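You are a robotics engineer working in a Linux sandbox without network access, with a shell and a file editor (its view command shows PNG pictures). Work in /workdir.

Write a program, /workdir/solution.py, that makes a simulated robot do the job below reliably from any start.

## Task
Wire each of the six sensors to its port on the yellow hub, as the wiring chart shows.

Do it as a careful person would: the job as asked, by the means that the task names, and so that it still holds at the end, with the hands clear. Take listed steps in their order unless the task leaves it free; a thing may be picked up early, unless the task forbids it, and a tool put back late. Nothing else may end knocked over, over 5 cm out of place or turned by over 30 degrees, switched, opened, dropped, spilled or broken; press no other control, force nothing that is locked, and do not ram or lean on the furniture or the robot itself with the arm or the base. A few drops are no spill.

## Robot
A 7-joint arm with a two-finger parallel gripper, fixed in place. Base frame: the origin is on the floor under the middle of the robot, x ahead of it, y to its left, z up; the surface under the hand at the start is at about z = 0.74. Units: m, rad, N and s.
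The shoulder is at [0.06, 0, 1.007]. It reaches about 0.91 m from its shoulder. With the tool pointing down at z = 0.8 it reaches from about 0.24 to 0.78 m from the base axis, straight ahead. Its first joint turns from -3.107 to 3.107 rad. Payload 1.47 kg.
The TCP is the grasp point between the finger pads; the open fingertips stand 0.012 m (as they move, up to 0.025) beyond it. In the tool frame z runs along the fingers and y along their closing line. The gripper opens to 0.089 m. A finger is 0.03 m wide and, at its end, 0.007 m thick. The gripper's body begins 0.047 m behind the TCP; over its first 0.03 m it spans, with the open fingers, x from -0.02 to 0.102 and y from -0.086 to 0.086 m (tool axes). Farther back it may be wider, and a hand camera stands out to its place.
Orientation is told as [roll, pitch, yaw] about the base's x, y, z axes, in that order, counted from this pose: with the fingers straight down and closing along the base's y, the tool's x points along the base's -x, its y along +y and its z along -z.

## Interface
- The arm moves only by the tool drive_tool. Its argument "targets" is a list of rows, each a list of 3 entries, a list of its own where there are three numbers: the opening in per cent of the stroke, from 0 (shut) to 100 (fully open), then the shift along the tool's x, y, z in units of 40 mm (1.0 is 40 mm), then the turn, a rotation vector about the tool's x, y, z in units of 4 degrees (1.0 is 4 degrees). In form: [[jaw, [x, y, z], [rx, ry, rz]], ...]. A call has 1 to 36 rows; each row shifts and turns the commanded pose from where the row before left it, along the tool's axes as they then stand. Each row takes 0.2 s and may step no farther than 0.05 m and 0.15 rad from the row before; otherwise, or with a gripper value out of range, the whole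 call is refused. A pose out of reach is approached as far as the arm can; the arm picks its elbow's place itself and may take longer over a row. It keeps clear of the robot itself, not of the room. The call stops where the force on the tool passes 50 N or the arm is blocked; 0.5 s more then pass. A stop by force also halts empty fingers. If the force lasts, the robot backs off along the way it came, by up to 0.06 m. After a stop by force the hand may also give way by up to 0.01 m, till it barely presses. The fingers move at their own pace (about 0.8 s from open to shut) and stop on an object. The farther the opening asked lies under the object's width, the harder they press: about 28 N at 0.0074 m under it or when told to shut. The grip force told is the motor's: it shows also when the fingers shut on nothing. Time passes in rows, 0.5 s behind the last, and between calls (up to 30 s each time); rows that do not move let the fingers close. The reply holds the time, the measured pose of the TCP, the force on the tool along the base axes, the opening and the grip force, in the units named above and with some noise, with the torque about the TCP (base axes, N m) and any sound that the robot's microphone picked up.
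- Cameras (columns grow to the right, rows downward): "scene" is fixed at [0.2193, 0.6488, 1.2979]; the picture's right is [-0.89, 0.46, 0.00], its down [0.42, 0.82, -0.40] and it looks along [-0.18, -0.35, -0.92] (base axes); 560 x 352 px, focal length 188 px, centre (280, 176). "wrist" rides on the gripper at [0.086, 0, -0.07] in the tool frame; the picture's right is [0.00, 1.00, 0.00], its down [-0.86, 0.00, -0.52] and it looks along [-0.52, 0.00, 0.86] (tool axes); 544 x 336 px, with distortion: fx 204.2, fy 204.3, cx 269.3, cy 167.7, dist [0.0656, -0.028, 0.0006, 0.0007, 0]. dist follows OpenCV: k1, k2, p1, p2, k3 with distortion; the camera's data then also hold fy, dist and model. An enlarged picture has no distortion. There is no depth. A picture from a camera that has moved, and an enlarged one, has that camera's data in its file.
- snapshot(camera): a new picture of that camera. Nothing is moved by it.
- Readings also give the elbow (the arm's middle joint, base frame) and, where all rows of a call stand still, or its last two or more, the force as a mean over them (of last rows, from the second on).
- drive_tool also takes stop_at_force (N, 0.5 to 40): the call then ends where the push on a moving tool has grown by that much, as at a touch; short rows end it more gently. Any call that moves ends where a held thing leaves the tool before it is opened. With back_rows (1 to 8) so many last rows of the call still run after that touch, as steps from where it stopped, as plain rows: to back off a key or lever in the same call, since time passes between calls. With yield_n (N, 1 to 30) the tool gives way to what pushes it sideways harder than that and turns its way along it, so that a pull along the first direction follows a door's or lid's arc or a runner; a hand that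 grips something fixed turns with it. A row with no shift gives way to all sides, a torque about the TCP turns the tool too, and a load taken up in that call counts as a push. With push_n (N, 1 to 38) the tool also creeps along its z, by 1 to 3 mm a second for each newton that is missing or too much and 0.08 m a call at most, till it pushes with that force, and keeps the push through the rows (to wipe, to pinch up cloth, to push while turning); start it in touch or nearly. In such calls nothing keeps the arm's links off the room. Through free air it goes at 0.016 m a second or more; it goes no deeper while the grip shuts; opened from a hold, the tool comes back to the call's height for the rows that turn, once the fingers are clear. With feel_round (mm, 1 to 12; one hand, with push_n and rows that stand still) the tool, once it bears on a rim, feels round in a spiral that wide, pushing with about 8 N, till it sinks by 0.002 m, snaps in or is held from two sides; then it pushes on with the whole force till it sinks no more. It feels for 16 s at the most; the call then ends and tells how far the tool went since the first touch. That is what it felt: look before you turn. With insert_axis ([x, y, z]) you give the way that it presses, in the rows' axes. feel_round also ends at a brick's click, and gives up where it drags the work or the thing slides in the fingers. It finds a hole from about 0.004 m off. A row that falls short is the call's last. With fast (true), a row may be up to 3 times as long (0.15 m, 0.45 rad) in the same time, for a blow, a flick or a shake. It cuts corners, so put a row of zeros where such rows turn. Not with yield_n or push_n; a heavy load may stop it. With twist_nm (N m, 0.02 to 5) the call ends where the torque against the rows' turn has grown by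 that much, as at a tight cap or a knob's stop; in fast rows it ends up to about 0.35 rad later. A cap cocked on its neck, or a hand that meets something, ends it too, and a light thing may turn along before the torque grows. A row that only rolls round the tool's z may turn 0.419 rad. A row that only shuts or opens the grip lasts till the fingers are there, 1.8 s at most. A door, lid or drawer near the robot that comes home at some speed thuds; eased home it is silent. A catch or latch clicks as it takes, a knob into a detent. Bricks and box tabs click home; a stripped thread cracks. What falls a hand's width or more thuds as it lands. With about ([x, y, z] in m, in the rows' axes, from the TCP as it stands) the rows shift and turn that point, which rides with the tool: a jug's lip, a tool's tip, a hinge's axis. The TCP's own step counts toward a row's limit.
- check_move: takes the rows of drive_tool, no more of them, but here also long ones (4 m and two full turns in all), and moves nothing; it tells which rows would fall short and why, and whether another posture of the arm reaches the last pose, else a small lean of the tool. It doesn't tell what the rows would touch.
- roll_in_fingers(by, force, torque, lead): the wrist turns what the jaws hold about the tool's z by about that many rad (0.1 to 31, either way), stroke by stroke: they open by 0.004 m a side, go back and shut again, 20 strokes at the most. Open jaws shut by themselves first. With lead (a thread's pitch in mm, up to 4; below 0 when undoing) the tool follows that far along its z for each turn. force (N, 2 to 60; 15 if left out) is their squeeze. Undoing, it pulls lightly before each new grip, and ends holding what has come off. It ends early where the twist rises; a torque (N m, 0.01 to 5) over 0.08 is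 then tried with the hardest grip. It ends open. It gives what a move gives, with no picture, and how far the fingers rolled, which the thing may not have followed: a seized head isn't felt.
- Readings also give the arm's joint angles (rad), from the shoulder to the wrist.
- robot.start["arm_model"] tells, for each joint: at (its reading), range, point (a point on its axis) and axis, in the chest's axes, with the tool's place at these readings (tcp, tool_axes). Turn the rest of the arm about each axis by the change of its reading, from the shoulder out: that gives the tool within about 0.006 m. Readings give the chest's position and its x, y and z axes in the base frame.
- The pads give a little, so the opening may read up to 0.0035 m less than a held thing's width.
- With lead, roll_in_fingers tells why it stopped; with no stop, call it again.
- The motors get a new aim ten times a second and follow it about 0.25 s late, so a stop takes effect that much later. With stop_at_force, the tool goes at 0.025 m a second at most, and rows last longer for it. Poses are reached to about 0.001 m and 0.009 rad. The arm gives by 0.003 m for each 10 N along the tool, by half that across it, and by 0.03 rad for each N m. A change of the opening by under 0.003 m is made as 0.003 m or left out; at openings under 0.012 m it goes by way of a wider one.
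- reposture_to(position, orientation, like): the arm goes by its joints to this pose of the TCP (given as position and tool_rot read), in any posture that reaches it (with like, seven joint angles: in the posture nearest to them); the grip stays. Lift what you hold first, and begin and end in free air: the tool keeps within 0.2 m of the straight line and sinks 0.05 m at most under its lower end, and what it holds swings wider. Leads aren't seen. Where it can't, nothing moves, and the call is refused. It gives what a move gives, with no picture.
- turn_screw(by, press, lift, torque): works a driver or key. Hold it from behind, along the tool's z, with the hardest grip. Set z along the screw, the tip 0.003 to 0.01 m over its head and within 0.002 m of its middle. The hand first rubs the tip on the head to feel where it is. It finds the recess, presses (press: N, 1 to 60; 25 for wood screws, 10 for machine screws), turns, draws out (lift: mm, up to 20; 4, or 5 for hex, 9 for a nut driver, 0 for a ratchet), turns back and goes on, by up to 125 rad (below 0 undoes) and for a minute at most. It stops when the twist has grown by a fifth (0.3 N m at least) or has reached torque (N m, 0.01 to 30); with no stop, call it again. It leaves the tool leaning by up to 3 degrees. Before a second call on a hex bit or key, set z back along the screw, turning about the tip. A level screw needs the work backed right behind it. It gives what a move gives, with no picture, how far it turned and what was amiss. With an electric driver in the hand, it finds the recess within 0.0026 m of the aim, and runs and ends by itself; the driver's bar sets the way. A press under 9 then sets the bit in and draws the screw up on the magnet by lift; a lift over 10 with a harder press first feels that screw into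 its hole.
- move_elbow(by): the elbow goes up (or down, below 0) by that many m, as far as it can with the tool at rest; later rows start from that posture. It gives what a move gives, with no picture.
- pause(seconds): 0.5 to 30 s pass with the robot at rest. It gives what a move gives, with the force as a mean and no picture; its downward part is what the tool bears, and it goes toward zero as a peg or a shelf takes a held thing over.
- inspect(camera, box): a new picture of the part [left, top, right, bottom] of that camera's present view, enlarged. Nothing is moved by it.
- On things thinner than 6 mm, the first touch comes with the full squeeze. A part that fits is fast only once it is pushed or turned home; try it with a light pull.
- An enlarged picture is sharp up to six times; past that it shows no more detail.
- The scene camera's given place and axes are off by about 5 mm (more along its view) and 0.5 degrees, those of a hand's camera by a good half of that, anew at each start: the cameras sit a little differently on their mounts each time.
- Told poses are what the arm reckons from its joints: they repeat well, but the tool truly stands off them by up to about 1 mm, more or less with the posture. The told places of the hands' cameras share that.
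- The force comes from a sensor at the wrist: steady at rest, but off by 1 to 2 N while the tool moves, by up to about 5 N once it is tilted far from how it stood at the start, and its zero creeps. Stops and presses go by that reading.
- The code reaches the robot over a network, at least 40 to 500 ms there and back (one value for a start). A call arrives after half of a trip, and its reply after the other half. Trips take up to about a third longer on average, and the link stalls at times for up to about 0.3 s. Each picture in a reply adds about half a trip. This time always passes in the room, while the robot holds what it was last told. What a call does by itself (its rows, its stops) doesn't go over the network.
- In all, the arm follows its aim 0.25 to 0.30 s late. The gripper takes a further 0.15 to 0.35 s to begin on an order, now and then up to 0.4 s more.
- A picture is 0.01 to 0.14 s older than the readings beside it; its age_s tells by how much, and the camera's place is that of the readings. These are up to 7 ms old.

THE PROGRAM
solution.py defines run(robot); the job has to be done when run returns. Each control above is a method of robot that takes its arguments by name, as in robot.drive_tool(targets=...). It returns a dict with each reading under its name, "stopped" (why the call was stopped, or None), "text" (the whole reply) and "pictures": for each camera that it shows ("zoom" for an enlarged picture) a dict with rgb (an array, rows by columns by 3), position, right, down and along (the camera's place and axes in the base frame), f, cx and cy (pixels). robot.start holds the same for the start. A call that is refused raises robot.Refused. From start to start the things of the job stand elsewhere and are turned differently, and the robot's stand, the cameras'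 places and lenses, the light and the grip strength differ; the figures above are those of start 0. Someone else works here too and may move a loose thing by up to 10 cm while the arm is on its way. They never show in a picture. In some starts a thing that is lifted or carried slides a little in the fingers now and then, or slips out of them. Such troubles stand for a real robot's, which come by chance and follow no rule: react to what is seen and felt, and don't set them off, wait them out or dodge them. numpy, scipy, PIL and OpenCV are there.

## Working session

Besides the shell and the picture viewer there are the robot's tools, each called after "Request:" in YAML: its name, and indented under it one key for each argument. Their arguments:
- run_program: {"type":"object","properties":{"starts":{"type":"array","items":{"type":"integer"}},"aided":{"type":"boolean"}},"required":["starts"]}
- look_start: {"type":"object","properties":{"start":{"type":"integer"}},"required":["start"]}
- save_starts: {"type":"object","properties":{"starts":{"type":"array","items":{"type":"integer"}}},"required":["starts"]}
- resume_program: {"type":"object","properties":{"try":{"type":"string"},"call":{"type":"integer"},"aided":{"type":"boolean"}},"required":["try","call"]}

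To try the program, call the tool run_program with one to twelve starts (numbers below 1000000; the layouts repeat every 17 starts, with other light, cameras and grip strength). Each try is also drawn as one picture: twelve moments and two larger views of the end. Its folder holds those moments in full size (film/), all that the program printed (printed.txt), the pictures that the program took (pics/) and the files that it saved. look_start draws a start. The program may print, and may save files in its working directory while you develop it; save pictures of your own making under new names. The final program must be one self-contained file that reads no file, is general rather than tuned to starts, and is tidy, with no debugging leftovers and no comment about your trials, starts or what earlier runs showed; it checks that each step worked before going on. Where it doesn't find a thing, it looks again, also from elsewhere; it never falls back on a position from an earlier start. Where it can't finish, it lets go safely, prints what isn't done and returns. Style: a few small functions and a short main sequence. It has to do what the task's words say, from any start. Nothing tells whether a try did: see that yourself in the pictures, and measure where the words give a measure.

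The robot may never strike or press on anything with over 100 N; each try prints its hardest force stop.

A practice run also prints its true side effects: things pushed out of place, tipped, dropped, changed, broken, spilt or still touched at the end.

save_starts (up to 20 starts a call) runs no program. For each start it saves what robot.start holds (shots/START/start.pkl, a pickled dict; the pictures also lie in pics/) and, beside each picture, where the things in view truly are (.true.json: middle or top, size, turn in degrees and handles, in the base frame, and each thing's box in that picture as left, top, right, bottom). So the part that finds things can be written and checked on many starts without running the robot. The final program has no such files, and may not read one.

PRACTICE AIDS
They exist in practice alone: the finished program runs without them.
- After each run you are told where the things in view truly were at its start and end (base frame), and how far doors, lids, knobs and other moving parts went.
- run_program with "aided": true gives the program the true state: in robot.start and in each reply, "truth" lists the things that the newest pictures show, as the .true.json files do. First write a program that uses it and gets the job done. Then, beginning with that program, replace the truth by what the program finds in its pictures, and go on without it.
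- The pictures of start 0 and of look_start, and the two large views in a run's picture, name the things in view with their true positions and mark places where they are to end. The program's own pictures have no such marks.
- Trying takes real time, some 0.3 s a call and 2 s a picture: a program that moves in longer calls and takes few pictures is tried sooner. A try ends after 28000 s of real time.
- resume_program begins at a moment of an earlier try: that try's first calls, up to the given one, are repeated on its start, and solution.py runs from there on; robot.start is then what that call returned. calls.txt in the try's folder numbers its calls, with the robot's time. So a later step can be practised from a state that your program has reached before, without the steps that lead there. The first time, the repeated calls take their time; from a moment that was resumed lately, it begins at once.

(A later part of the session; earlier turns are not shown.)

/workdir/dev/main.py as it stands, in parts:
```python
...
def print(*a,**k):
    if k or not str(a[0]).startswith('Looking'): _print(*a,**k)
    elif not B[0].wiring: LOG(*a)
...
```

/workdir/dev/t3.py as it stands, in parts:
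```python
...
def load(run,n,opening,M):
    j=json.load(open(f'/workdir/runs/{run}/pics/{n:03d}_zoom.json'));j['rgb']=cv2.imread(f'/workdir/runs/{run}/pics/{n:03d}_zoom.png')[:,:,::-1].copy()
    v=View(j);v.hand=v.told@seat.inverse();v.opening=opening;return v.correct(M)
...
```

```bash
cd /workdir; cat src/g_cord.py; sed -n 95,196p src/d_view.py
```

```text
# ---------------------------------------------------------------- tracing cords

COLOURS = ("yellow", "white", "black", "green", "red", "purple")
YELLOW, WHITE, BLACK, GREEN, RED, PURPLE, GREY, ORANGE, BLUE = range(9)
# Tints as (log red over green, log blue over both), against the white of the labels.
TINTS = ((YELLOW, 0.2, -1.0), (GREEN, -0.5, -0.1), (RED, 0.95, -0.5), (RED, 0.65, -0.3), (PURPLE, 0.35, 0.4),
         (GREY, 0.0, 0.0), (GREY, 0.15, -0.25), (ORANGE, 0.8, -0.9), (ORANGE, 0.5, -0.5), (BLUE, -0.14, 0.27))
CORD_STEP = 5 * MM
BENDS = np.array([[0.0, 0.0]] + [[size * np.cos(a), size * np.sin(a)] for k, size in enumerate((0.15, 0.35, 0.7))
                                 for a in (np.arange(6) + k / 2) * np.pi / 3])


def label_white(views):
    points = (SENSORS[:, None] + grid(np.linspace(-37, -20, 8), np.linspace(-22, 22, 12), [1]) * MM).reshape(-1, 3)
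    return np.percentile(np.vstack([v.sample(v.smooth(), points)[v.sees(points)] for v in views]), 70, axis=0)


def colour_classes(view, white, width):
    """The class of each pixel; width is that of a cord, in pixels."""
    red, green, blue = cv2.split(np.log((view.smooth() + 5) / (white + 5).astype(np.float32)))
    a, b, light = red - green, blue - (red + green) / 2, (red + green + blue) / 3
    nearest = np.argmin([(a - np.float32(x)) ** 2 + (b - np.float32(y)) ** 2 for _, x, y in TINTS], 0)
    classes = np.array([tint[0] for tint in TINTS], np.uint8)[nearest]
    groove = cv2.morphologyEx(light, cv2.MORPH_BLACKHAT, np.ones((int(2 * width) | 1,) * 2))
    classes[(classes == GREY) & (light > -0.9)] = WHITE
    classes[(classes == GREY) & (light < -1.35)] = BLACK
    classes[np.isin(classes, (GREY, BLUE, YELLOW, ORANGE)) & (green < -1.3) & (red < -1.1) & (groove > 0.3)] = BLACK
    return classes


def solid_depth(view, plugs):
    """How far along the view the board, a finger or a plug stops the sight, for every second pixel."""
    rows, columns = view.rgb.shape[:2]
    x, y = np.meshgrid(np.arange(0.5, columns, 2) - view.centre[0], np.arange(0.5, rows, 2) - view.centre[1])
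    rays = np.dstack([x, y, np.full(x.shape, view.f)]) @ view.camera.R.T / view.f
    depth = np.full(x.shape, 9, np.float32)
    for frame, boxes in ((ORIGIN, BLOCKS), (view.hand, finger_boxes(view.opening) + np.array([[-MM], [MM]]))):
        slow = np.moveaxis(1 / (rays @ frame.R + 1e-9), -1, 0).astype(np.float32)
        for low, high in (boxes - frame.local(view.camera.p)).astype(np.float32):
            a, b = low[:, None, None] * slow, high[:, None, None] * slow
            enter, leave = np.minimum(a, b).max(0), np.maximum(a, b).min(0)
            depth = np.where((enter < leave) & (enter > 0), np.minimum(depth, enter), depth)
    x, y, z = np.moveaxis(view.camera.p + rays * depth[..., None], -1, 0) / MM
    on_board, on_top = (depth < 9) & (z < 47), (np.abs(z - 5) < 0.1) | (np.abs(z - 20.5) < 0.1)
    label = (z > 45.9) & (np.abs(x + 30) < 13)
    ring = (z > 45.9) & (np.hypot(x, np.abs(y[..., None] - SOCKETS[:, 1] / MM).min(-1)) < 10)
    view.cache["like"] = {WHITE: on_board & (on_top | (x > 60) | label | ring),
                          BLACK: on_board & ~on_top & ((x > 60) | (np.abs(y) > 116) | label),
                          YELLOW: on_board & ~on_top & (x < 60) & (np.abs(y) < 116)}
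    for plug, corners in itertools.product([p for p in plugs if view.shows(p.p, -50)], RIMS[:4]):
        covered = np.zeros(depth.shape, np.uint8)
        cv2.fillConvexPoly(covered, cv2.convexHull((view.project(plug(corners)) / 2).astype(np.int32)), 1)
        depth[covered > 0] = np.minimum(depth[covered > 0], view.camera.local(plug(corners.mean(0)))[2] - 4 * MM)
    return depth


def cord_map(view, white, colour, level):
    """For each pixel, how well it suits the middle of a cord of this colour: 100 well, 0 no telling, -100 not at all."""
    width = 2 * CORD_RADIUS * view.f / (view.camera.p[2] - level)
    if "classes" not in view.cache:
        view.cache["classes"] = colour_classes(view, white, width)
    classes = view.cache["classes"]
    own = (classes == colour).astype(np.uint8)
    depth = cv2.distanceTransform(own, cv2.DIST_L2, 3) - cv2.distanceTransform(1 - own, cv2.DIST_L2, 3)
    value = np.clip(cv2.GaussianBlur(depth, (0, 0), 0.8) / (0.4 * width), np.where(classes == BLUE, -1, -0.6), 1)
    value[cv2.morphologyEx(own, cv2.MORPH_OPEN, np.ones((int(1.9 * width) | 1,) * 2)) > 0] = 0
    if colour in view.cache["like"]:
        like = cv2.dilate(cv2.resize(view.cache["like"][colour].astype(np.uint8), own.shape[::-1]), np.ones((3, 3)))
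        value[(like > 0) & (value > 0)] *= 0.25
    return np.round(100 * value).astype(np.int8)


def stack(images):
    size = np.max([image.shape for image in images], 0)
    return np.array([np.pad(image, [(0, rest) for rest in size - image.shape]) for image in images])


class CordField:
    """Tells how well points in space suit a cord of one colour, by all views that see them; it lies at about a level."""

    def __init__(self, views, solid, white, colour, level=0.02):
        self.maps = stack([cord_map(view, white, colour, level) for view in views])
        self.solid, self.ceiling = solid, level + 0.12
        lenses = [np.array([[v.f, 0, v.centre[0] + 0.5], [0, v.f, v.centre[1] + 0.5], [0, 0, 1]]) @ v.camera.R.T for v in views]
        self.lenses = np.array([np.c_[lens, -lens @ v.camera.p] for lens, v in zip(lenses, views)], np.float32)

    def __call__(self, points):
        x, y, z = np.moveaxis(self.lenses @ np.c_[points, np.ones(len(points))].T.astype(np.float32), 1, 0)
        x, y = x / np.maximum(z, MM), y / np.maximum(z, MM)
        v, k = np.nonzero((z > 0.03) & (x >= 0) & (y >= 0) & (x < self.maps.shape[2]) & (y < self.maps.shape[1]))
        x, y = x[v, k].astype(int), y[v, k].astype(int)
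        seen = z[v, k] < self.solid[v, y // 2, x // 2] + MM
        value = np.bincount(k, seen * self.maps[v, y, x] / 100, len(points)) / (np.bincount(k, seen, len(points)) + 0.7)
        return value - 1.5 * inside_board(points) - 10 * np.maximum(points[:, 2] - self.ceiling, 0)


def inside_board(points):
    x, y, z = points.T
    inside = z < 0.5 * MM
    for low, high in BLOCKS:
        inside |= (z < high[2]) & (x > low[0]) & (x < high[0]) & (y > low[1]) & (y < high[1])
    return inside


def trace(field, plug, steps, ends=(), width=250):
    """Follow a cord from a plug's boot, to that of one of the ends if any are given.

    Gives its mean merit, its points and the plug at which it ends."""
    ways = unit(np.c_[np.ones(len(BENDS)), 5 * BENDS]) @ plug.R.T
    points, merit = np.tile(plug(BOOT_END), (len(ways), 1)), np.zeros(len(ways))
    boots = np.array([end(BOOT_END) for end in ends])
    history, best = [], (-np.inf, 0, 0)
    for step in range(steps + (3 if ends else 0)):
        side = unit(np.cross(ways, [0.3, 0.5, 0.81]))[:, None]
        ways = unit(ways[:, None] + BENDS[:, :1] * side + BENDS[:, 1:] * np.cross(ways[:, None], side)).reshape(-1, 3)
        points = np.repeat(points, len(BENDS), 0) + CORD_STEP * ways
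        merit = (merit[:, None] - 1.5 * norm(BENDS) ** 2).ravel() + field(points)
        miss = cdist(points, boots).min(1) / CORD_STEP if ends else 0 * merit
        order = np.argsort(2 * np.maximum(miss - 0.9 * max(steps - step, 0) - 1, 0) - merit)[:6 * width]
        cells = np.c_[points[order] / (3 * MM), ways[order] * 2].round().astype(int) @ 61 ** np.arange(6)
        keep = order[np.sort(np.unique(cells, return_index=True)[1])[:width]]
        points, ways, merit = points[keep], ways[keep], merit[keep]
        history.append((points, keep // len(BENDS)))
        if step >= steps - (4 if ends else 1):
            final = merit - 2.5 * miss[keep]
            best = max(best, (final.max() / (step + 1), step, final.argmax()))
    cord, k = [], best[2]
    for points, parents in history[best[1]::-1]:
        cord, k = [points[k]] + cord, parents[k]
    cord = np.array([plug(BOOT_END)] + cord)
    cord[1:-1] = (cord[:-2] + 2 * cord[1:-1] + cord[2:]) / 4
    return best[0], cord, ends[norm(boots - cord[-1]).argmin()] if ends else None


def boot_fit(field, plug):
    """How well the cord at a plug's boot suits a field's colour, up to 2."""
    return trace(field, plug, 4, width=20)[0] + trace(field, plug, 10, width=30)[0]


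class Lead:
    """A cord as points from the first plug to the second, which may not have been found."""

    def __init__(self, colour, plugs, cord, clarity):
        self.colour, self.plugs, self.cord, self.clarity = colour, plugs, cord, clarity

    @property
    def sure(self):
        return np.convolve(self.clarity, np.ones(5) / 5, "same")

    def begin_at(self, plug):
        if plug is not self.plugs[0]:
            self.plugs, self.cord, self.clarity = self.plugs[::-1], self.cord[::-1], self.clarity[::-1]


def find_leads(views, white, plugs, known):
    """Trace the cords from plug to plug, the clearest first; of some plugs the cord's colour is known."""
    solid = stack([solid_depth(view, plugs) for view in views])
    fields = {colour: CordField(views, solid, white, colour) for colour in range(len(COLOURS))}
    fit = {(plug, colour): 9 * (known[plug] == colour) if plug in known else boot_fit(field, plug)
           for plug in plugs for colour, field in fields.items()}
    plugs, leads, steps = list(plugs), [], round(CORD_LENGTH / CORD_STEP)
    for paired, least in ((True, 0.45), (True, 0.15), (False, 0.0)):
        if not plugs or not fields:
            break
        slots, traces = list(fields) * 2, []
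        for row, column in zip(*linear_sum_assignment([[-fit[plug, colour] for colour in slots] for plug in plugs])):
            plug, colour = plugs[row], slots[column]
            sure = {end for end in known if known[end] == colour}
            ends = [end for end in plugs if paired and end is not plug and norm(end.p - plug.p) < CORD_LENGTH + 0.04
                    and {plug, end} & set(known) == sure]
            if ends or (not paired and {plug} & set(known) == sure):
                traces.append((*trace(fields[colour], plug, steps, ends), plug, colour))
        for merit, cord, end, plug, colour in sorted(traces, key=lambda t: -t[0]):
            own = [plug, end] if paired else [plug]
            if merit + 0.3 * (set(own) <= set(known)) > least and colour in fields and all(p in plugs for p in own):
                leads.append(Lead(colour, own, cord, fields.pop(colour)(cord)))
                plugs = [p for p in plugs if p not in own]
    return leads
    labels = np.vstack([SOCKETS, SENSORS + EY * 0.018, SENSORS - EY * 0.018]) - EX * 0.021
    strip = grid([67, 83], np.linspace(-285, 285, 16), [20]) * MM
    around = grid([48, 102], np.linspace(-285, 285, 16), [8]) * MM
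    beyond = np.vstack([sensors, around])

    def score(states):
        def mean(image, points):
            c, s = np.cos(states[:, 2:]), np.sin(states[:, 2:])
            world = np.stack([states[:, :1] + c * points[:, 0] - s * points[:, 1],
                              states[:, 1:2] + s * points[:, 0] + c * points[:, 1],
                              TABLE_Z + points[:, 2] + 0 * c], -1)
            return (view.sample(image, world) * view.shows(world)).mean(1)
        return (2 * mean(yellow, hub) - 2 * mean(yellow, beyond) + mean(pale, labels) - mean(pale, sensors)
                + mean(pale, strip) - mean(pale, around))

    places = grid(np.arange(-0.9, 0.95, 0.012), np.arange(-0.9, 0.95, 0.012), [TABLE_Z + TOP])
    blurred = cv2.dilate(yellow, np.ones((5, 5)))
    places = places[view.shows(places) & (view.sample(blurred, places) > 0.5) & (norm(places[:, :2]) < 0.95)]
    if not len(places):
        raise Setback("the hub is not seen")
    best = []
    for heading in np.radians(np.arange(0, 360, 4)):
        states = np.c_[places[:, :2], np.full(len(places), heading)]
        scores = score(states)
        best.append((scores.max(), states[scores.argmax()]))
    states = np.array([state for _, state in sorted(best, key=lambda b: -b[0])[:4]])
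    for scale in (1, 0.3):
        steps = np.arange(-4, 5) * scale
        states = (states[:, None] + grid(steps * 3 * MM, steps * 3 * MM, steps * 0.01)).reshape(-1, 3)
        scores = score(states)
        states = states[[scores.argmax()]]
    if scores.max() < 1.5:
        raise Setback("the board is not seen")
    x, y, heading = states[0]
    return Pose([x, y, TABLE_Z], turn(EZ * heading))


def find_circle(view, centre, radius, search):
    """Pixel of the middle of a level circle that lies within search of centre, or None."""
    cell = 0.25 * MM
    size, reach = int((radius + search + MM) / cell), int(search / cell)
    steps = np.arange(-size, size + 1) * cell
    patch = view.sample(view.smooth(), centre + grid(steps, steps, [0]).reshape(len(steps), -1, 3))
    slope_x, slope_y = np.gradient(cv2.GaussianBlur(np.log(patch + 15), (0, 0), 1.0), axis=(0, 1))
    edges = []
    for angle in np.arange(32) * np.pi / 16:
        c, s = np.float32(np.cos(angle)), np.float32(np.sin(angle))
        at = (float(size + radius / cell * s), float(size + radius / cell * c))
        radial = cv2.getRectSubPix(slope_x * c + slope_y * s, (2 * reach + 1,) * 2, at)
        edges.append(norm(radial))
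    total = np.sqrt(edges).mean(0)
    i, j = np.unravel_index(total.argmax(), total.shape)
    if min(i, j) == 0 or max(i, j) == 2 * reach or np.percentile(np.array(edges)[:, i, j], 20) < 0.02:
        return None
    offset = [i - reach + peak_offset(total[i - 1:i + 2, j]), j - reach + peak_offset(total[i, j - 1:j + 2]), 0]
    return view.project(centre + np.array(offset) * cell)


def peak_offset(three):
    return 0.5 * (three[0] - three[2]) / min(three[0] - 2 * three[1] + three[2], -1e-9)


def robust_fit(residuals, values, scale, rounds=8):
    """Gauss-Newton fit that gives outliers little weight."""
    values = np.array(values, float)
    for _ in range(rounds):
        r = residuals(values)
        J = np.array([(residuals(values + step) - r) / 1e-5 for step in np.eye(len(values)) * 1e-5]).T
        weight = 1 / np.sqrt(1 + (r / scale) ** 2)
        values -= np.linalg.lstsq(J * weight[:, None], r * weight, rcond=None)[0]
    return values


def calibrate(views, board):
    """Fit the board's pose and the camera's seat on the hand to the sockets and holes in the views."""
    marks = [(p, RING_RADIUS) for p in SOCKETS] + [(p, HOLE_RADIUS) for p in HOLES]

    def poses(values):
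        return board.nudged(values[:6]), ORIGIN.nudged(values[6:])

    def errors(values):
        fitted, mount = poses(values)
        return np.vstack([(view.placed(fitted, mount).project(points) - pixels) * view.pixel_size(points)[:, None]
                          for view, points, pixels in found])

    values, prior = np.zeros(12), np.array([0.002, 0.002, 0.1] + [0.02, 0.02, 0.002] + [0.05] * 3 + [0.02] * 3)
    for search, scale in ((9 * MM, 1.5 * MM), (3 * MM, 0.4 * MM)):
        fitted, mount = poses(values)
        found = []
        for view in views:
            view.placed(fitted, mount)
            seen = [(p, find_circle(view, p, radius, search)) for p, radius in marks
                    if view.shows(p, (radius + search) / view.pixel_size(p)) and view.sees(p + EZ * MM)]
            seen = [(p, pixel) for p, pixel in seen if pixel is not None]
            if seen:
                found.append((view, np.array([p for p, _ in seen]), np.array([pixel for _, pixel in seen])))
        if sum(len(points) for _, points, _ in found) < 20:
            raise Setback("too few sockets seen")
        values = robust_fit(lambda v: np.r_[errors(v).ravel(), v * prior], values, scale)
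    if np.median(norm(errors(values))) > 0.7 * MM:
        raise Setback("the sockets do not fit the board")
    return poses(values)
```

```bash
cd /workdir; ls runs | tail -15; ls runs/033_*; head -c 6000 runs/032_*/moves.txt; echo; head -c 3000 runs/033_*/moves.txt
```

```text
030_start26
030_start27
030_start28
031_start29
031_start30
031_start31
031_start32
031_start33
031_start34
031_start35
031_start36
031_start37
031_start38
032_start32
033_start32
calls.txt
d0051_last.jpg
d0052_fail.jpg
d0053_fail.jpg
film
film.png
log.txt
moves.txt
pics
printed.txt
sk0040.png
sk0117.png
solution.py
st0040.pkl
st0117.pkl

41 drive 14 73.2 [ 0.652 -0.328  0.973] [ 0.21  1.43 -1.93  1.21  1.58  1.74  3.06] [-0. -1.  0.] out of reach, approached as far as the arm can: row 10 (row 10: joint 7 at its end (1 is at the shoulder); short by 0.035 m and 0.052 rad)
43 drive 4 74.8 [ 0.652 -0.326  0.969] [ 0.22  1.41 -1.9   1.22  1.56  1.71  3.06] [ 0. -0.  0.] out of reach, approached as far as the arm can: row 1 (row 1: joint 7 at its end (1 is at the shoulder); short by 0.034 m and 0.035 rad)
45 drive 6 76.7 [ 0.652 -0.326  0.965] [ 0.21  1.44 -1.93  1.22  1.6   1.74  3.06] [ 0. -0.  0.] out of reach, approached as far as the arm can: row 1 (row 1: joint 7 at its end (1 is at the shoulder); short by 0.036 m and 0.052 rad)
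46 drive 1 77.7 [ 0.653 -0.326  0.964] [ 0.21  1.44 -1.93  1.22  1.6   1.74  3.06] [ 0. -0.  0.] 
47 drive 1 78.8 [ 0.653 -0.326  0.963] [ 0.21  1.44 -1.92  1.22  1.6   1.74  3.06] [-0. -0.  0.] 
48 drive 1 79.9 [ 0.653 -0.326  0.962] [ 0.21  1.44 -1.92  1.22  1.6   1.74  3.06] [0. 0. 0.] 
49 drive 1 81.0 [ 0.653 -0.326  0.961] [ 0.21  1.44 -1.92  1.22  1.6   1.73  3.06] [ 0. -0.  0.] 
50 drive 1 82.1 [ 0.653 -0.326  0.96 ] [ 0.21  1.45 -1.92  1.22  1.6   1.73  3.06] [ 0. -0.  0.] 
51 drive 1 83.6 [ 0.653 -0.326  0.96 ] [ 0.21  1.45 -1.92  1.22  1.6   1.73  3.06] [ 0. -0.  0.] mean force: [0.06, -0.47, 0.16]
54 drive 25 90.9 [ 0.674 -0.29   0.93 ] [ 0.46  1.69 -1.98  1.58  1.82  1.54 -0.26] [-0. -0.  0.] 
55 move_ 0 92.9 [ 0.674 -0.289  0.929] [ 0.45  0.83 -1.13  1.63  0.84  0.76 -0.1 ] [-1.  0.  1.] 
58 drive 5 96.0 [ 0.518 -0.192  0.93 ] [ 1.33  0.62 -1.71  2.37  0.79  0.56 -0.11] [ 0. -0.  1.] 
59 move_ 0 97.7 [ 0.518 -0.192  0.93 ] [ 1.57  0.25 -1.93  2.42  0.07  0.4   0.41] [-0.  0.  1.] out of reach, approached as far as the arm can: row 1
62 drive 3 100.3 [ 0.391 -0.19   0.953] [ 1.89  0.47 -2.46  2.46  0.34  0.97  0.  ] [-0. -1.  1.] 
63 move_ 0 101.6 [ 0.39  -0.19   0.953] [ 2.06  0.42 -2.61  2.46  0.23  0.95  0.08] [ 0. -0.  0.] out of reach, approached as far as the arm can: row 1
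66 drive 4 104.3 [ 0.42  -0.05   0.941] [ 2.26  0.65 -2.36  2.61  0.4   0.86  0.38] [ 0. -0.  0.] 
67 move_ 0 105.8 [ 0.42  -0.051  0.941] [ 2.72  0.5  -2.79  2.62  0.01  0.8   0.68] [ 0. -0.  0.] out of reach, approached as far as the arm can: row 1
70 drive 6 111.2 [ 0.252 -0.22   0.941] [ 1.45  1.12 -2.43  2.81  0.82  1.19 -0.74] [ 0. -0.  0.] 
71 move_ 0 112.6 [ 0.251 -0.219  0.941] [ 1.68  0.98 -2.59  2.84  0.62  1.03 -0.57] [ 0. -0.  0.] out of reach, approached as far as the arm can: row 1
74 drive 4 116.1 [ 0.221 -0.359  0.952] [ 1.33  0.38 -2.54  2.42  0.3   0.96 -0.61] [ 0. -1.  0.] 
75 move_ 0 117.5 [ 0.221 -0.359  0.952] [ 1.62  0.33 -2.81  2.42  0.18  0.94 -0.51] [-0. -1.  0.] out of reach, approached as far as the arm can: row 1
78 drive 4 121.1 [ 0.081 -0.391  0.942] [ 1.15  0.38 -2.77  2.52  0.43  0.86 -1.11] [-0. -0.  0.] 
79 move_ 0 122.3 [ 0.081 -0.391  0.942] [ 1.15  0.38 -2.77  2.52  0.43  0.86 -1.11] [-0. -0.  0.] out of reach, approached as far head: cannot open 'runs/032_*/moves.txt' for reading: No such file or directory
```

```bash
cd /workdir; sed -n 1,95p src/d_view.py; cat src/e_plug.py
```

```text
# ---------------------------------------------------------------- pictures

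class View:
    """An undistorted picture with its camera, and the hand as it stood then."""

    def __init__(self, picture, hand=ORIGIN, opening=0.0):
        self.rgb = picture["rgb"]
        self.f, self.centre = picture["f"], np.array([picture["cx"], picture["cy"]])
        axes = np.array([picture["right"], picture["down"], picture["along"]]).T
        self.told = self.camera = Pose(picture["position"], Rotation.from_matrix(axes).as_matrix())
        self.told_hand, self.hand, self.opening = hand, hand, opening
        self.cache = {}

    def placed(self, frame, mount):
        """Express the view in a frame, with the camera set right by how it truly sits on the hand."""
        self.camera, self.hand = frame.inverse() @ self.told @ mount, frame.inverse() @ self.told_hand
        return self

    def project(self, points):
        local = self.camera.local(points)
        return self.centre + self.f * local[..., :2] / np.maximum(local[..., 2:], 1e-3)

    def rays(self, pixels):
        flat = (np.asarray(pixels) - self.centre) / self.f
        return unit(np.concatenate([flat, np.ones(flat.shape[:-1] + (1,))], -1)) @ self.camera.R.T

    def pixel_size(self, points):
        return self.camera.local(points)[..., 2] / self.f

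    def shows(self, points, margin=0):
        pixels = self.project(points)
        return ((pixels >= margin) & (pixels <= np.array(self.rgb.shape[1::-1]) - 1 - margin)).all(-1)

    def sample(self, image, points):
        """Values of an image of this view at some points in space."""
        pixels = self.project(points).astype(np.float32).reshape(-1, 2)
        count = len(pixels)
        pixels = np.resize(pixels, (-(-count // 1024), 1024, 2))
        values = cv2.remap(image, pixels, None, cv2.INTER_LINEAR, borderMode=cv2.BORDER_REPLICATE)
        return values.reshape((-1,) + image.shape[2:])[:count].reshape(np.shape(points)[:-1] + image.shape[2:])

    def behind_fingers(self, points):
        boxes = finger_boxes(self.opening) + np.array([[-MM], [MM]])
        return boxes_hide(self.hand.local(self.camera.p), self.hand.local(points), boxes)

    def sees(self, points):
        """Whether points are in the picture and hidden neither by the board nor by the fingers."""
        behind_board = boxes_hide(self.camera.p, points, BLOCKS + np.array([[MM], [-MM]]))
        return self.shows(points) & ~behind_board & ~self.behind_fingers(points)

    def smooth(self):
        return cv2.GaussianBlur(self.rgb.astype(np.float32), (0, 0), 0.7)


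class Eyes:
    """Takes enlarged pictures with the wrist camera, in the arm's working frame."""

    def __init__(self, robot, arm):
        self.robot, self.arm = robot, arm
        self.lens = robot.start["pictures"]["wrist"]
        self.seat = arm.told.inverse() @ View(self.lens).told
        self.mount = ORIGIN

    def look_at(self, point, zoom):
        lens, size = self.lens, np.array(self.lens["rgb"].shape[1::-1])
        local = (self.arm.pose @ self.seat @ self.mount).local(point)
        flat = local[:2] / max(local[2], 1e-3)
        square = min(flat @ flat, 2.0)
        k1, k2 = lens.get("dist", [0, 0])[:2]
        pixel = np.array([lens["cx"], lens["cy"]]) + lens["f"] * flat * (1 + k1 * square + k2 * square ** 2)
        half = size / zoom / 2
        pixel = np.clip(pixel, half, size - half)
        reply = self.robot.inspect(camera="wrist", box=np.r_[pixel - half, pixel + half].tolist())
        return View(reply["pictures"]["zoom"], self.arm.told, self.arm.opening).placed(self.arm.frame, self.mount)


def colour_terms(rgb):
    """Hue on the red-to-yellow scale (0 red, 1 yellow), warm saturation and brightness."""
    red, green, blue = np.moveaxis(rgb, -1, 0)
    return (green - blue) / np.maximum(red - blue, 1), (red - blue) / (red + 12), rgb.mean(-1)


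# ---------------------------------------------------------------- the board

def find_board(view):
    """Rough pose of the board: a yellow hub with labels, dark sensors at both ends, a light strip beside it."""
    hue, warm, light = colour_terms(view.smooth())
    yellow = ((hue > 0.45) & (hue < 0.95) & (warm > 0.4)).astype(np.float32)
    level = np.log(light + 10).astype(np.float32)
    pale = np.where(yellow > 0, 0, np.clip(level - np.median(level), -0.7, 0.7)).astype(np.float32)
    hub = grid([-46, -12, 14], np.linspace(-110, 110, 12), [46]) * MM
    sensors = grid([-12, 14], np.r_[-295:-130:15, 135:300:15], [46]) * MM
    labels = np.vstack([SOCKETS, SENSORS + EY * 0.018, SENSORS - EY * 0.018]) - EX * 0.021


# ---------------------------------------------------------------- finding plugs

class Orange:
    """The orange of a view: its depth from the edge in pixels, its outline, and the bare table around it."""

    def __init__(self, view):
        rgb = view.smooth()
        hue, warm, _ = colour_terms(rgb)
        redness = rgb[..., 0] - rgb[..., 1]
        tinted = (hue > 0.33 * warm - 0.10) & (hue < 0.45) & (warm > 0.2)
        core = cv2.morphologyEx((tinted & (warm > 0.42) & (redness > 18)).astype(np.uint8), cv2.MORPH_OPEN, np.ones((3, 3)))
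        level = cv2.dilate(redness * core, np.ones((5, 5)))
        share = np.where(level > 0, redness / np.maximum(level, 1), 0) * ((hue > 0.33 * warm - 0.13) & (hue < 0.5))
        fine = (cv2.resize(share.astype(np.float32), None, fx=2, fy=2) > 0.52).astype(np.uint8)
        fine |= cv2.resize(cv2.erode(core, np.ones((3, 3))), None, fx=2, fy=2, interpolation=cv2.INTER_NEAREST)
        signed = (cv2.distanceTransform(fine, cv2.DIST_L2, 5) - cv2.distanceTransform(1 - fine, cv2.DIST_L2, 5)) / 2
        self.depth = np.clip(cv2.resize(signed, None, fx=0.5, fy=0.5, interpolation=cv2.INTER_AREA), -99, 99)
        contours = [c[::2, 0] for c in cv2.findContours(fine, cv2.RETR_LIST, cv2.CHAIN_APPROX_NONE)[0] if len(c) > 16]
        pixels = np.vstack(contours + [np.zeros((0, 2))]) / 2 - 0.25
        pixels = pixels[((pixels > 1) & (pixels < np.array(rgb.shape[1::-1]) - 2)).all(1)]
        self.outline = pixels
        self.table = ((rgb[..., 2] > 1.08 * rgb[..., 0] + 3) & (rgb[..., 1] > rgb[..., 0] + 2)
                      & (rgb[..., 2] > 0.95 * rgb[..., 1]) & (rgb[..., 2] > 30)).astype(np.uint8)

    @staticmethod
    def of(view):
        if "orange" not in view.cache:
            view.cache["orange"] = Orange(view)
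        return view.cache["orange"]


FAN = np.arange(24) * np.pi / 12


def silhouette(plug, eyes, rays, parts=(BODY, BOOT)):
    """How far rays pass outside the plug, and the slope of that by the plug's shift and turn."""
    best, slopes = np.full(len(rays), np.inf), np.zeros((len(rays), 6))
    every, offset = np.arange(len(rays)), eyes - plug.p
    for index, outline in parts:
        axis = plug.R[:, index]
        across = unit(np.cross(rays, axis))
        along = np.cross(rays, across)
        lift = np.outer(along @ axis, np.sin(FAN))
        support = lift[..., None] * outline[:, 0] + np.sqrt(np.maximum(1 - lift ** 2, 0))[..., None] * outline[:, 1]
        gaps = np.outer((across * offset).sum(1), np.cos(FAN)) + np.outer((along * offset).sum(1), np.sin(FAN)) - support.max(2)
        k = gaps.argmax(1)
        normal = across * np.cos(FAN[k, None]) + along * np.sin(FAN[k, None])
        height, radius = outline[support[every, k].argmax(1)].T
        touch = height[:, None] * axis + radius[:, None] * unit(normal - np.outer(normal @ axis, axis))
        nearer = gaps[every, k] < best
        best[nearer] = gaps[every, k][nearer]
        slopes[nearer] = -np.c_[normal, np.cross(touch, normal)][nearer]
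    return best, slopes


def outline_rays(views, centre, count, others=()):
    """Rays through the orange outline round a place, without those that belong to other plugs."""
    eyes, rays = [np.zeros((0, 3))], [np.zeros((0, 3))]
    for view in views:
        pixels = Orange.of(view).outline
        pixels = pixels[norm(pixels - view.project(centre)) * view.pixel_size(centre) < 27 * MM]
        pixels = pixels[::max(1, len(pixels) // count)]
        rays.append(view.rays(pixels))
        eyes.append(np.tile(view.camera.p, (len(pixels), 1)))
    eyes, rays = np.vstack(eyes), np.vstack(rays)
    for other in others:
        if norm(other.p - centre) < 0.08:
            free = silhouette(other, eyes, rays)[0] > MM
            eyes, rays = eyes[free], rays[free]
    return eyes, rays


def belief_terms(belief, plug):
    """What a belief adds to a fit's equations; it is a pose, axes, and how far the shift and the turn along these may be off."""
    pose, axes, spread = belief
    frame = np.kron(np.eye(2), axes)
    trust = frame @ np.diag(np.asarray(spread) ** -2.0) @ frame.T
    return trust, trust @ np.r_[pose.p - plug.p, turn_vector(pose.R @ plug.R.T)]


def fit_plug(plug, eyes, rays, scales, belief=None):
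    for scale in scales:
        gaps, slopes = silhouette(plug, eyes, rays)
        weight = 1 / (1 + (gaps / np.where(gaps > 0, 1.5 * scale, scale)) ** 2) ** 2
        trust, back = (0, 0) if belief is None else belief_terms(belief, plug)
        normal = slopes.T @ (slopes * weight[:, None]) + np.diag([0.1] * 3 + [3e-5] * 3) + trust * (2 * MM) ** 2
        plug = plug.nudged(1.3 * np.linalg.solve(normal, back * (2 * MM) ** 2 - slopes.T @ (gaps * weight)))
    return plug


def part_distance(points, parts):
    """Rough distance of points in the plug's frame from some of its parts."""
    best = np.inf
    for index, outline in parts:
        along = points[..., index]
        radial = np.sqrt(np.maximum((points ** 2).sum(-1) - along ** 2, 0)) - np.interp(along, *outline.T)
        beyond = np.maximum(outline[0, 0] - along, along - outline[-1, 0])
        best = np.minimum(best, np.hypot(np.maximum(radial, 0), np.maximum(beyond, 0)) + np.minimum(np.maximum(radial, beyond), 0))
    return best


def plug_skin(parts, spacing):
    """Points on the surface of parts of a plug."""
    points = []
    for index, outline in parts:
        for along in np.linspace(outline[0, 0], outline[-1, 0], int(np.ptp(outline[:, 0]) / spacing) + 2):
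            radius = np.interp(along, *outline.T)
            angles = np.linspace(0, 2 * np.pi, max(4, int(2 * np.pi * radius / spacing)), endpoint=False)
            points.append(np.roll(np.c_[np.full(len(angles), along), radius * np.cos(angles), radius * np.sin(angles)], index, 1))
    return np.vstack(points)


ORANGE_SKIN = plug_skin((BODY, BOOT), 2.5 * MM) * 0.95
METAL_SKIN = plug_skin((COLLAR, PIN), 3 * MM) * [0.7, 0.7, 0.97]
PLUG_SKIN = plug_skin((BODY, BOOT, COLLAR, PIN), 2.5 * MM)
PLUG_CORE = np.array([[0, 0, 1.5, 7], [0, 0, -4, 7], [0, 0, -9.5, 7], [7, 0, 0, 6], [12, 0, 0, 5.5], [17, 0, 0, 3.8]]) * MM
TURNS = Rotation.random(120, random_state=0).as_matrix()


def plug_score(plug, views, eyes, rays):
    """How well a plug at this pose explains the views: about 1 for a clear one, under 0.3 for none."""
    gaps = silhouette(plug, eyes, rays)[0]
    outline = np.exp(-(gaps / (0.6 * MM)) ** 2).sum()
    seen = orange = bare = metal = 0.0
    for view in views:
        skin, shaft, look = plug(ORANGE_SKIN), plug(METAL_SKIN), Orange.of(view)
        visible = view.sees(skin)
        seen += visible.mean()
        orange += (visible & (view.sample(look.depth, skin) > -0.5)).mean()
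        bare += (visible * view.sample(look.table, skin)).mean()
        metal += (view.sees(shaft) * view.sample(look.table, shaft)).mean()
    if seen < 1.2:
        return 0.0
    sunk = max(0.0, -box_distance(plug(ORANGE_SKIN), SOLIDS[[0, 1, 2, 4, -1]]).min() - 1.5 * MM)
    sunk += max(0.0, -plug(PIN_TIP)[2])
    own = np.exp(-(np.maximum(gaps, 0) / (4 * MM)) ** 2).sum()
    return (0.6 * orange - 3 * bare - 0.3 * metal) / seen + 0.5 * outline / (own + 5) - sunk / (10 * MM)


def plug_places(views):
    """Places that lie deep inside orange in most views that see them, the likeliest first."""
    places = []
    heights = np.arange(4, 110, 1.5) * MM
    for view in views:
        depth = Orange.of(view).depth
        ridge = (depth >= cv2.dilate(depth, np.ones((5, 5))) - 0.25) & (depth * view.camera.p[2] / view.f > 2.5 * MM)
        pixels = np.argwhere(ridge)[:, ::-1]
        pixels = pixels[np.unique(pixels // 5, axis=0, return_index=True)[1]]
        rays = view.rays(pixels)
        places.append(view.camera.p + rays[:, None] * ((heights - view.camera.p[2]) / rays[:, 2:])[..., None])
    places = np.vstack(places).reshape(-1, 3)
    places = places[box_distance(places, SOLIDS) > 2 * MM]
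    total, count, eyes = np.zeros(len(places)), np.zeros(len(places)), []
    for view in views:
        visible = view.sees(places)
        depth = view.sample(Orange.of(view).depth, places) * view.pixel_size(places)
        total += visible * np.clip(depth / (6 * MM), -0.7, 1.1)
        count += visible
        eyes.append(visible[:, None] * unit(places - view.camera.p))
    spread = count - norm(np.sum(eyes, 0))
    score = np.where(spread > 0.01, total / (count + 0.5), 0)
    order = np.argsort(-score)
    return places[order[score[order] > 0.25]]


def views_of(views, place, most=5):
    """The views that show a place best, one from each standpoint."""
    ranked = sorted((v for v in views if v.sees(place[None])[0]),
                    key=lambda v: (not v.shows(place, 20 * MM / v.pixel_size(place)), v.pixel_size(place)))
    chosen = []
    for view in ranked:
        if all(norm(view.camera.p - other.camera.p) > 0.01 for other in chosen):
            chosen.append(view)
    return chosen[:most]


def fit_many(places, turns, eyes, rays, scales):
    """Fit a plug made of balls to the rays, from many poses at once; gives the poses and how well each does."""
    side = unit(np.cross(rays, EX + 0.1 * EY))
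    flat = np.stack([side, np.cross(rays, side)], 1).astype(np.float32)
    origin = np.einsum("nij,nj->ni", flat, eyes - places[0]).astype(np.float32)
    shifts, every = places - places[0], np.arange(len(places))[:, None]
    for scale in scales:
        arms = np.einsum("hij,kj->hki", turns, PLUG_CORE[:, :3])
        away = origin - ((arms + shifts[:, None]).astype(np.float32) @ flat.reshape(-1, 3).T).reshape(arms.shape[:2] + origin.shape)
        gaps = np.hypot(away[..., 0], away[..., 1]) - PLUG_CORE[:, 3:].astype(np.float32)
        k = gaps.argmin(1)
        gaps, away = gaps[every, k, np.arange(len(rays))], unit(away[every, k, np.arange(len(rays))])
        normal = away[..., :1] * flat[:, 0] + away[..., 1:] * flat[:, 1]
        slopes = np.concatenate([normal, np.cross(arms[every, k], normal)], -1)
        weight = 1 / (1 + (gaps / scale) ** 2) ** 1.5
        weighted = (slopes * weight[..., None]).transpose(0, 2, 1)
        steps = 1.3 * np.linalg.solve(weighted @ slopes + np.diag([0.5] * 3 + [1e-4] * 3), weighted @ gaps[..., None])[..., 0]
        shifts, turns = shifts + steps[:, :3], Rotation.from_rotvec(steps[:, 3:]).as_matrix() @ turns
    return shifts + places[0], turns, weight.mean(1)


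def search_plug(views, place, others):
    """The best pose for a plug that has some part at this place, with its score."""
    eyes, rays = outline_rays(views, place, 130 // len(views), others)
    if len(rays) < 20:
        return None, 0.0
    places, turns, merit = fit_many(place - TURNS @ np.array([3, 0, -3]) * MM, TURNS, eyes, rays,
                                    np.array([5, 4, 3, 3, 2, 2, 1.5, 1.5, 1.2]) * MM)
    cores = places[:, None] + np.einsum("hij,kj->hki", turns, PLUG_CORE[:, :3])
    for view in views:
        depth = view.sample(Orange.of(view).depth, cores) * view.pixel_size(place)
        merit -= np.clip(PLUG_CORE[:, 3] - depth, 0, 8 * MM).mean(-1) / (20 * MM * len(views))
    starts = []
    for k in np.argsort(-merit):
        if len(starts) < 6 and all(norm(cores[k] - cores[other]).max() > 5 * MM for other in starts):
            starts.append(k)
    fits = [fit_plug(Pose(places[k], turns[k]), eyes, rays, np.array([2, 1.5, 1.2, 1, 0.8, 0.8]) * MM) for k in starts]
    return refine_plug(max(fits, key=lambda fit: plug_score(fit, views, eyes, rays)), views, others)


def refine_plug(plug, views, others):
    eyes, rays = outline_rays(views, plug.p, 110, others)
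    plug = fit_plug(plug, eyes, rays, np.array([1.5, 1, 1, 0.7, 0.7, 0.5, 0.5, 0.5]) * MM)
    return plug, plug_score(plug, views, eyes, rays)


def orange_share(plug, views):
    """How much of a plug at this pose shows as orange in the views."""
    skin = plug(ORANGE_SKIN)
    seen = [view.sees(skin) for view in views]
    return sum((s & (v.sample(Orange.of(v).depth, skin) > -1)).sum() for v, s in zip(views, seen)) / (np.sum(seen) + 10)


def unexplained(places, plug, views):
    """The places that do not owe their orange to this plug."""
    near, chosen = norm(places - plug.p) < 0.05, views_of(views, plug.p)
    hits = np.zeros(len(places))
    for view in chosen:
        hits[near] += silhouette(plug, np.tile(view.camera.p, (near.sum(), 1)), unit(places[near] - view.camera.p))[0] < MM
    return places[hits < max(2, len(chosen) - 1)]


def find_plugs(views, known):
    """Poses of the plugs in the views, other than the known ones."""
    places, found = plug_places(views), list(known)
    for plug in known:
        places = unexplained(places, plug, views)
    for _ in range(50):
        if not len(places):
            break
        place = places[0]
        chosen = views_of(views, place)
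        fresh = [v for v in chosen if all(silhouette(p, v.camera.p[None], unit(place - v.camera.p)[None])[0][0] > 0 for p in found)]
        if len(fresh) >= 2:
            plug, score = search_plug(chosen, place, found)
            if score > 0.45 and all(part_distance(p.local(plug(PLUG_CORE[:, :3])), (BODY, BOOT)).min() > MM for p in found):
                found.append(plug)
                places = unexplained(places, plug, views)
        places = places[norm(places - place) > 6 * MM]
    return found[len(known):]
```

```bash
cd /workdir; cat > dev/t50.py <<'E'
import glob,pickle,numpy as np
np.set_printoptions(precision=2,suppress=True,linewidth=170)
for d in sorted(glob.glob('runs/03[01]_*')):
    f=sorted(glob.glob(d+'/st*.pkl'))[0];s=pickle.load(open(f,'rb'));st=s['start']
    p,R=s['frame']
    print(d,np.array(st['position']),np.array(st['joint angles']),'board',p,'hd %.2f'%np.arctan2(R[1,0],R[0,0]),'sh',np.array(st['arm_model']['point'][0])+st['chest position'])
print(np.array(st['arm_model']['range']))
print(st['text'])
E
python3 dev/t50.py; head -30 runs/031_start32/calls.txt | cut -c1-200
```

```text
runs/030_start23 [ 0.44 -0.15  1.02] [-0.79 -0.26  0.38  2.13  0.1   1.26  2.69] board [ 0.39 -0.39  0.74] hd -0.79 sh [0.06 0.   1.01]
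runs/030_start24 [ 0.39 -0.02  1.06] [ 1.18 -0.89 -0.81  2.2  -0.6   1.64 -2.59] board [0.6  0.   0.74] hd -0.00 sh [0.06 0.   1.01]
runs/030_start25 [ 0.43 -0.01  1.03] [ 1.35 -0.86 -0.97  2.18 -0.68  1.55 -2.53] board [0.55 0.15 0.74] hd -0.00 sh [ 0.06 -0.    1.01]
runs/030_start26 [0.42 0.32 1.05] [ 0.69  0.03  0.04  1.78 -0.    1.33 -2.42] board [0.55 0.05 0.74] hd -0.00 sh [ 0.06 -0.    1.01]
runs/030_start27 [ 0.21 -0.41  1.05] [-1.21 -0.15 -0.01  1.97 -0.    1.33  1.92] board [ 0.42 -0.35  0.74] hd -0.78 sh [0.06 0.   1.01]
runs/030_start28 [ 0.44 -0.14  1.03] [-0.66 -0.27  0.27  2.13  0.07  1.28  2.73] board [0.55 0.   0.74] hd -0.00 sh [0.06 0.   1.01]
runs/031_start29 [ 0.32 -0.34  1.06] [-0.92 -0.17 -0.    1.94  0.    1.37  2.23] board [ 0.49 -0.28  0.74] hd -0.79 sh [0.06 0.   1.01]
runs/031_start30 [ 0.31 -0.31  1.11] [-0.89 -0.28 -0.01  1.93 -0.    1.49  2.25] board [ 0.35 -0.42  0.74] hd -0.78 sh [ 0.06 -0.    1.01]
runs/031_start31 [ 0.46 -0.07  1.07] [-1.69 -0.79  1.04  1.97  0.66  1.63  2.37] board [ 0.65 -0.05  0.74] hd -0.00 sh [0.06 0.   1.01]
runs/031_start32 [ 0.14 -0.4   1.02] [-1.37 -0.23 -0.    2.13  0.    1.25  1.77] board [ 0.32 -0.46  0.74] hd -0.79 sh [ 0.06 -0.    1.01]
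runs/031_start33 [0.45 0.11 1.02] [ 1.01 -0.32 -0.65  2.15 -0.2   1.25 -2.69] board [0.55 0.1  0.74] hd -0.00 sh [0.06 0.   1.01]
runs/031_start34 [0.45 0.1  1.06] [ 1.58 -0.61 -1.01  2.01 -0.51  1.51 -2.45] board [0.42 0.42 0.74] hd 0.79 sh [0.06 0.   1.01]
runs/031_start35 [ 0.21 -0.49  1.02] [-1.26  0.11 -0.01  1.76  0.    1.26  1.86] board [ 0.46 -0.39  0.74] hd -0.78 sh [0.06 0.   1.01]
runs/031_start36 [ 0.39 -0.06  1.07] [ 1.13 -0.92 -0.81  2.17 -0.62  1.68 -2.66] board [0.55 0.1  0.74] hd -0.00 sh [ 0.06 -0.    1.01]
runs/031_start37 [0.21 0.36 1.02] [ 1.2  -0.29 -0.02  2.18 -0.01  1.25 -1.96] board [0.49 0.35 0.74] hd 0.79 sh [0.06 0.   1.01]
runs/031_start38 [0.32 0.3  1.01] [ 0.84 -0.28  0.02  2.2   0.01  1.22 -2.29] board [0.49 0.42 0.74] hd 0.79 sh [0.06 0.   1.01]
[[-3.05  3.05]
 [-2.02  2.06]
 [-3.05  3.05]
 [-0.05  3.16]
 [-3.05  3.05]
 [-1.66  3.11]
 [-3.05  3.05]]
t: 0.0
position: [0.3173, 0.297, 1.0106]
tool_rot: [-0.002, 0.002, 0.001]
ft_force: [0.0, 0.0, 0.0]
moment: [0.0, 0.0, 0.0]
opening: 0.0889
grip_force: 0.0
joint angles: [0.838, -0.281, 0.017, 2.204, 0.005, 1.22, -2.29]
elbow: [0.0391, -0.022, 1.3029]
chest position: [0.0001, 0.0, 1.007]
chest axes: [[1.0, 0.0002, 0.0], [-0.0002, 1.0, 0.0], [0.0, 0.0, 1.0]]
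1 0.2 s snapshot
2 6.0 s drive_tool
3 6.4 s inspect
4 9.9 s drive_tool
5 10.3 s inspect
6 10.8 s inspect
7 15.9 s drive_tool
8 16.2 s inspect
9 16.8 s inspect
10 19.8 s drive_tool
11 20.2 s inspect
12 20.7 s inspect
13 22.8 s drive_tool
14 23.9 s move_elbow
15 24.3 s inspect
16 24.8 s inspect
17 26.9 s drive_tool
18 28.6 s move_elbow
19 29.0 s inspect
20 29.5 s inspect
21 32.1 s drive_tool
22 32.4 s inspect
23 33.0 s inspect
24 35.1 s drive_tool
25 35.5 s inspect
26 36.0 s inspect
27 38.8 s drive_tool
28 39.2 s inspect
29 39.7 s inspect
30 42.5 s drive_tool
```

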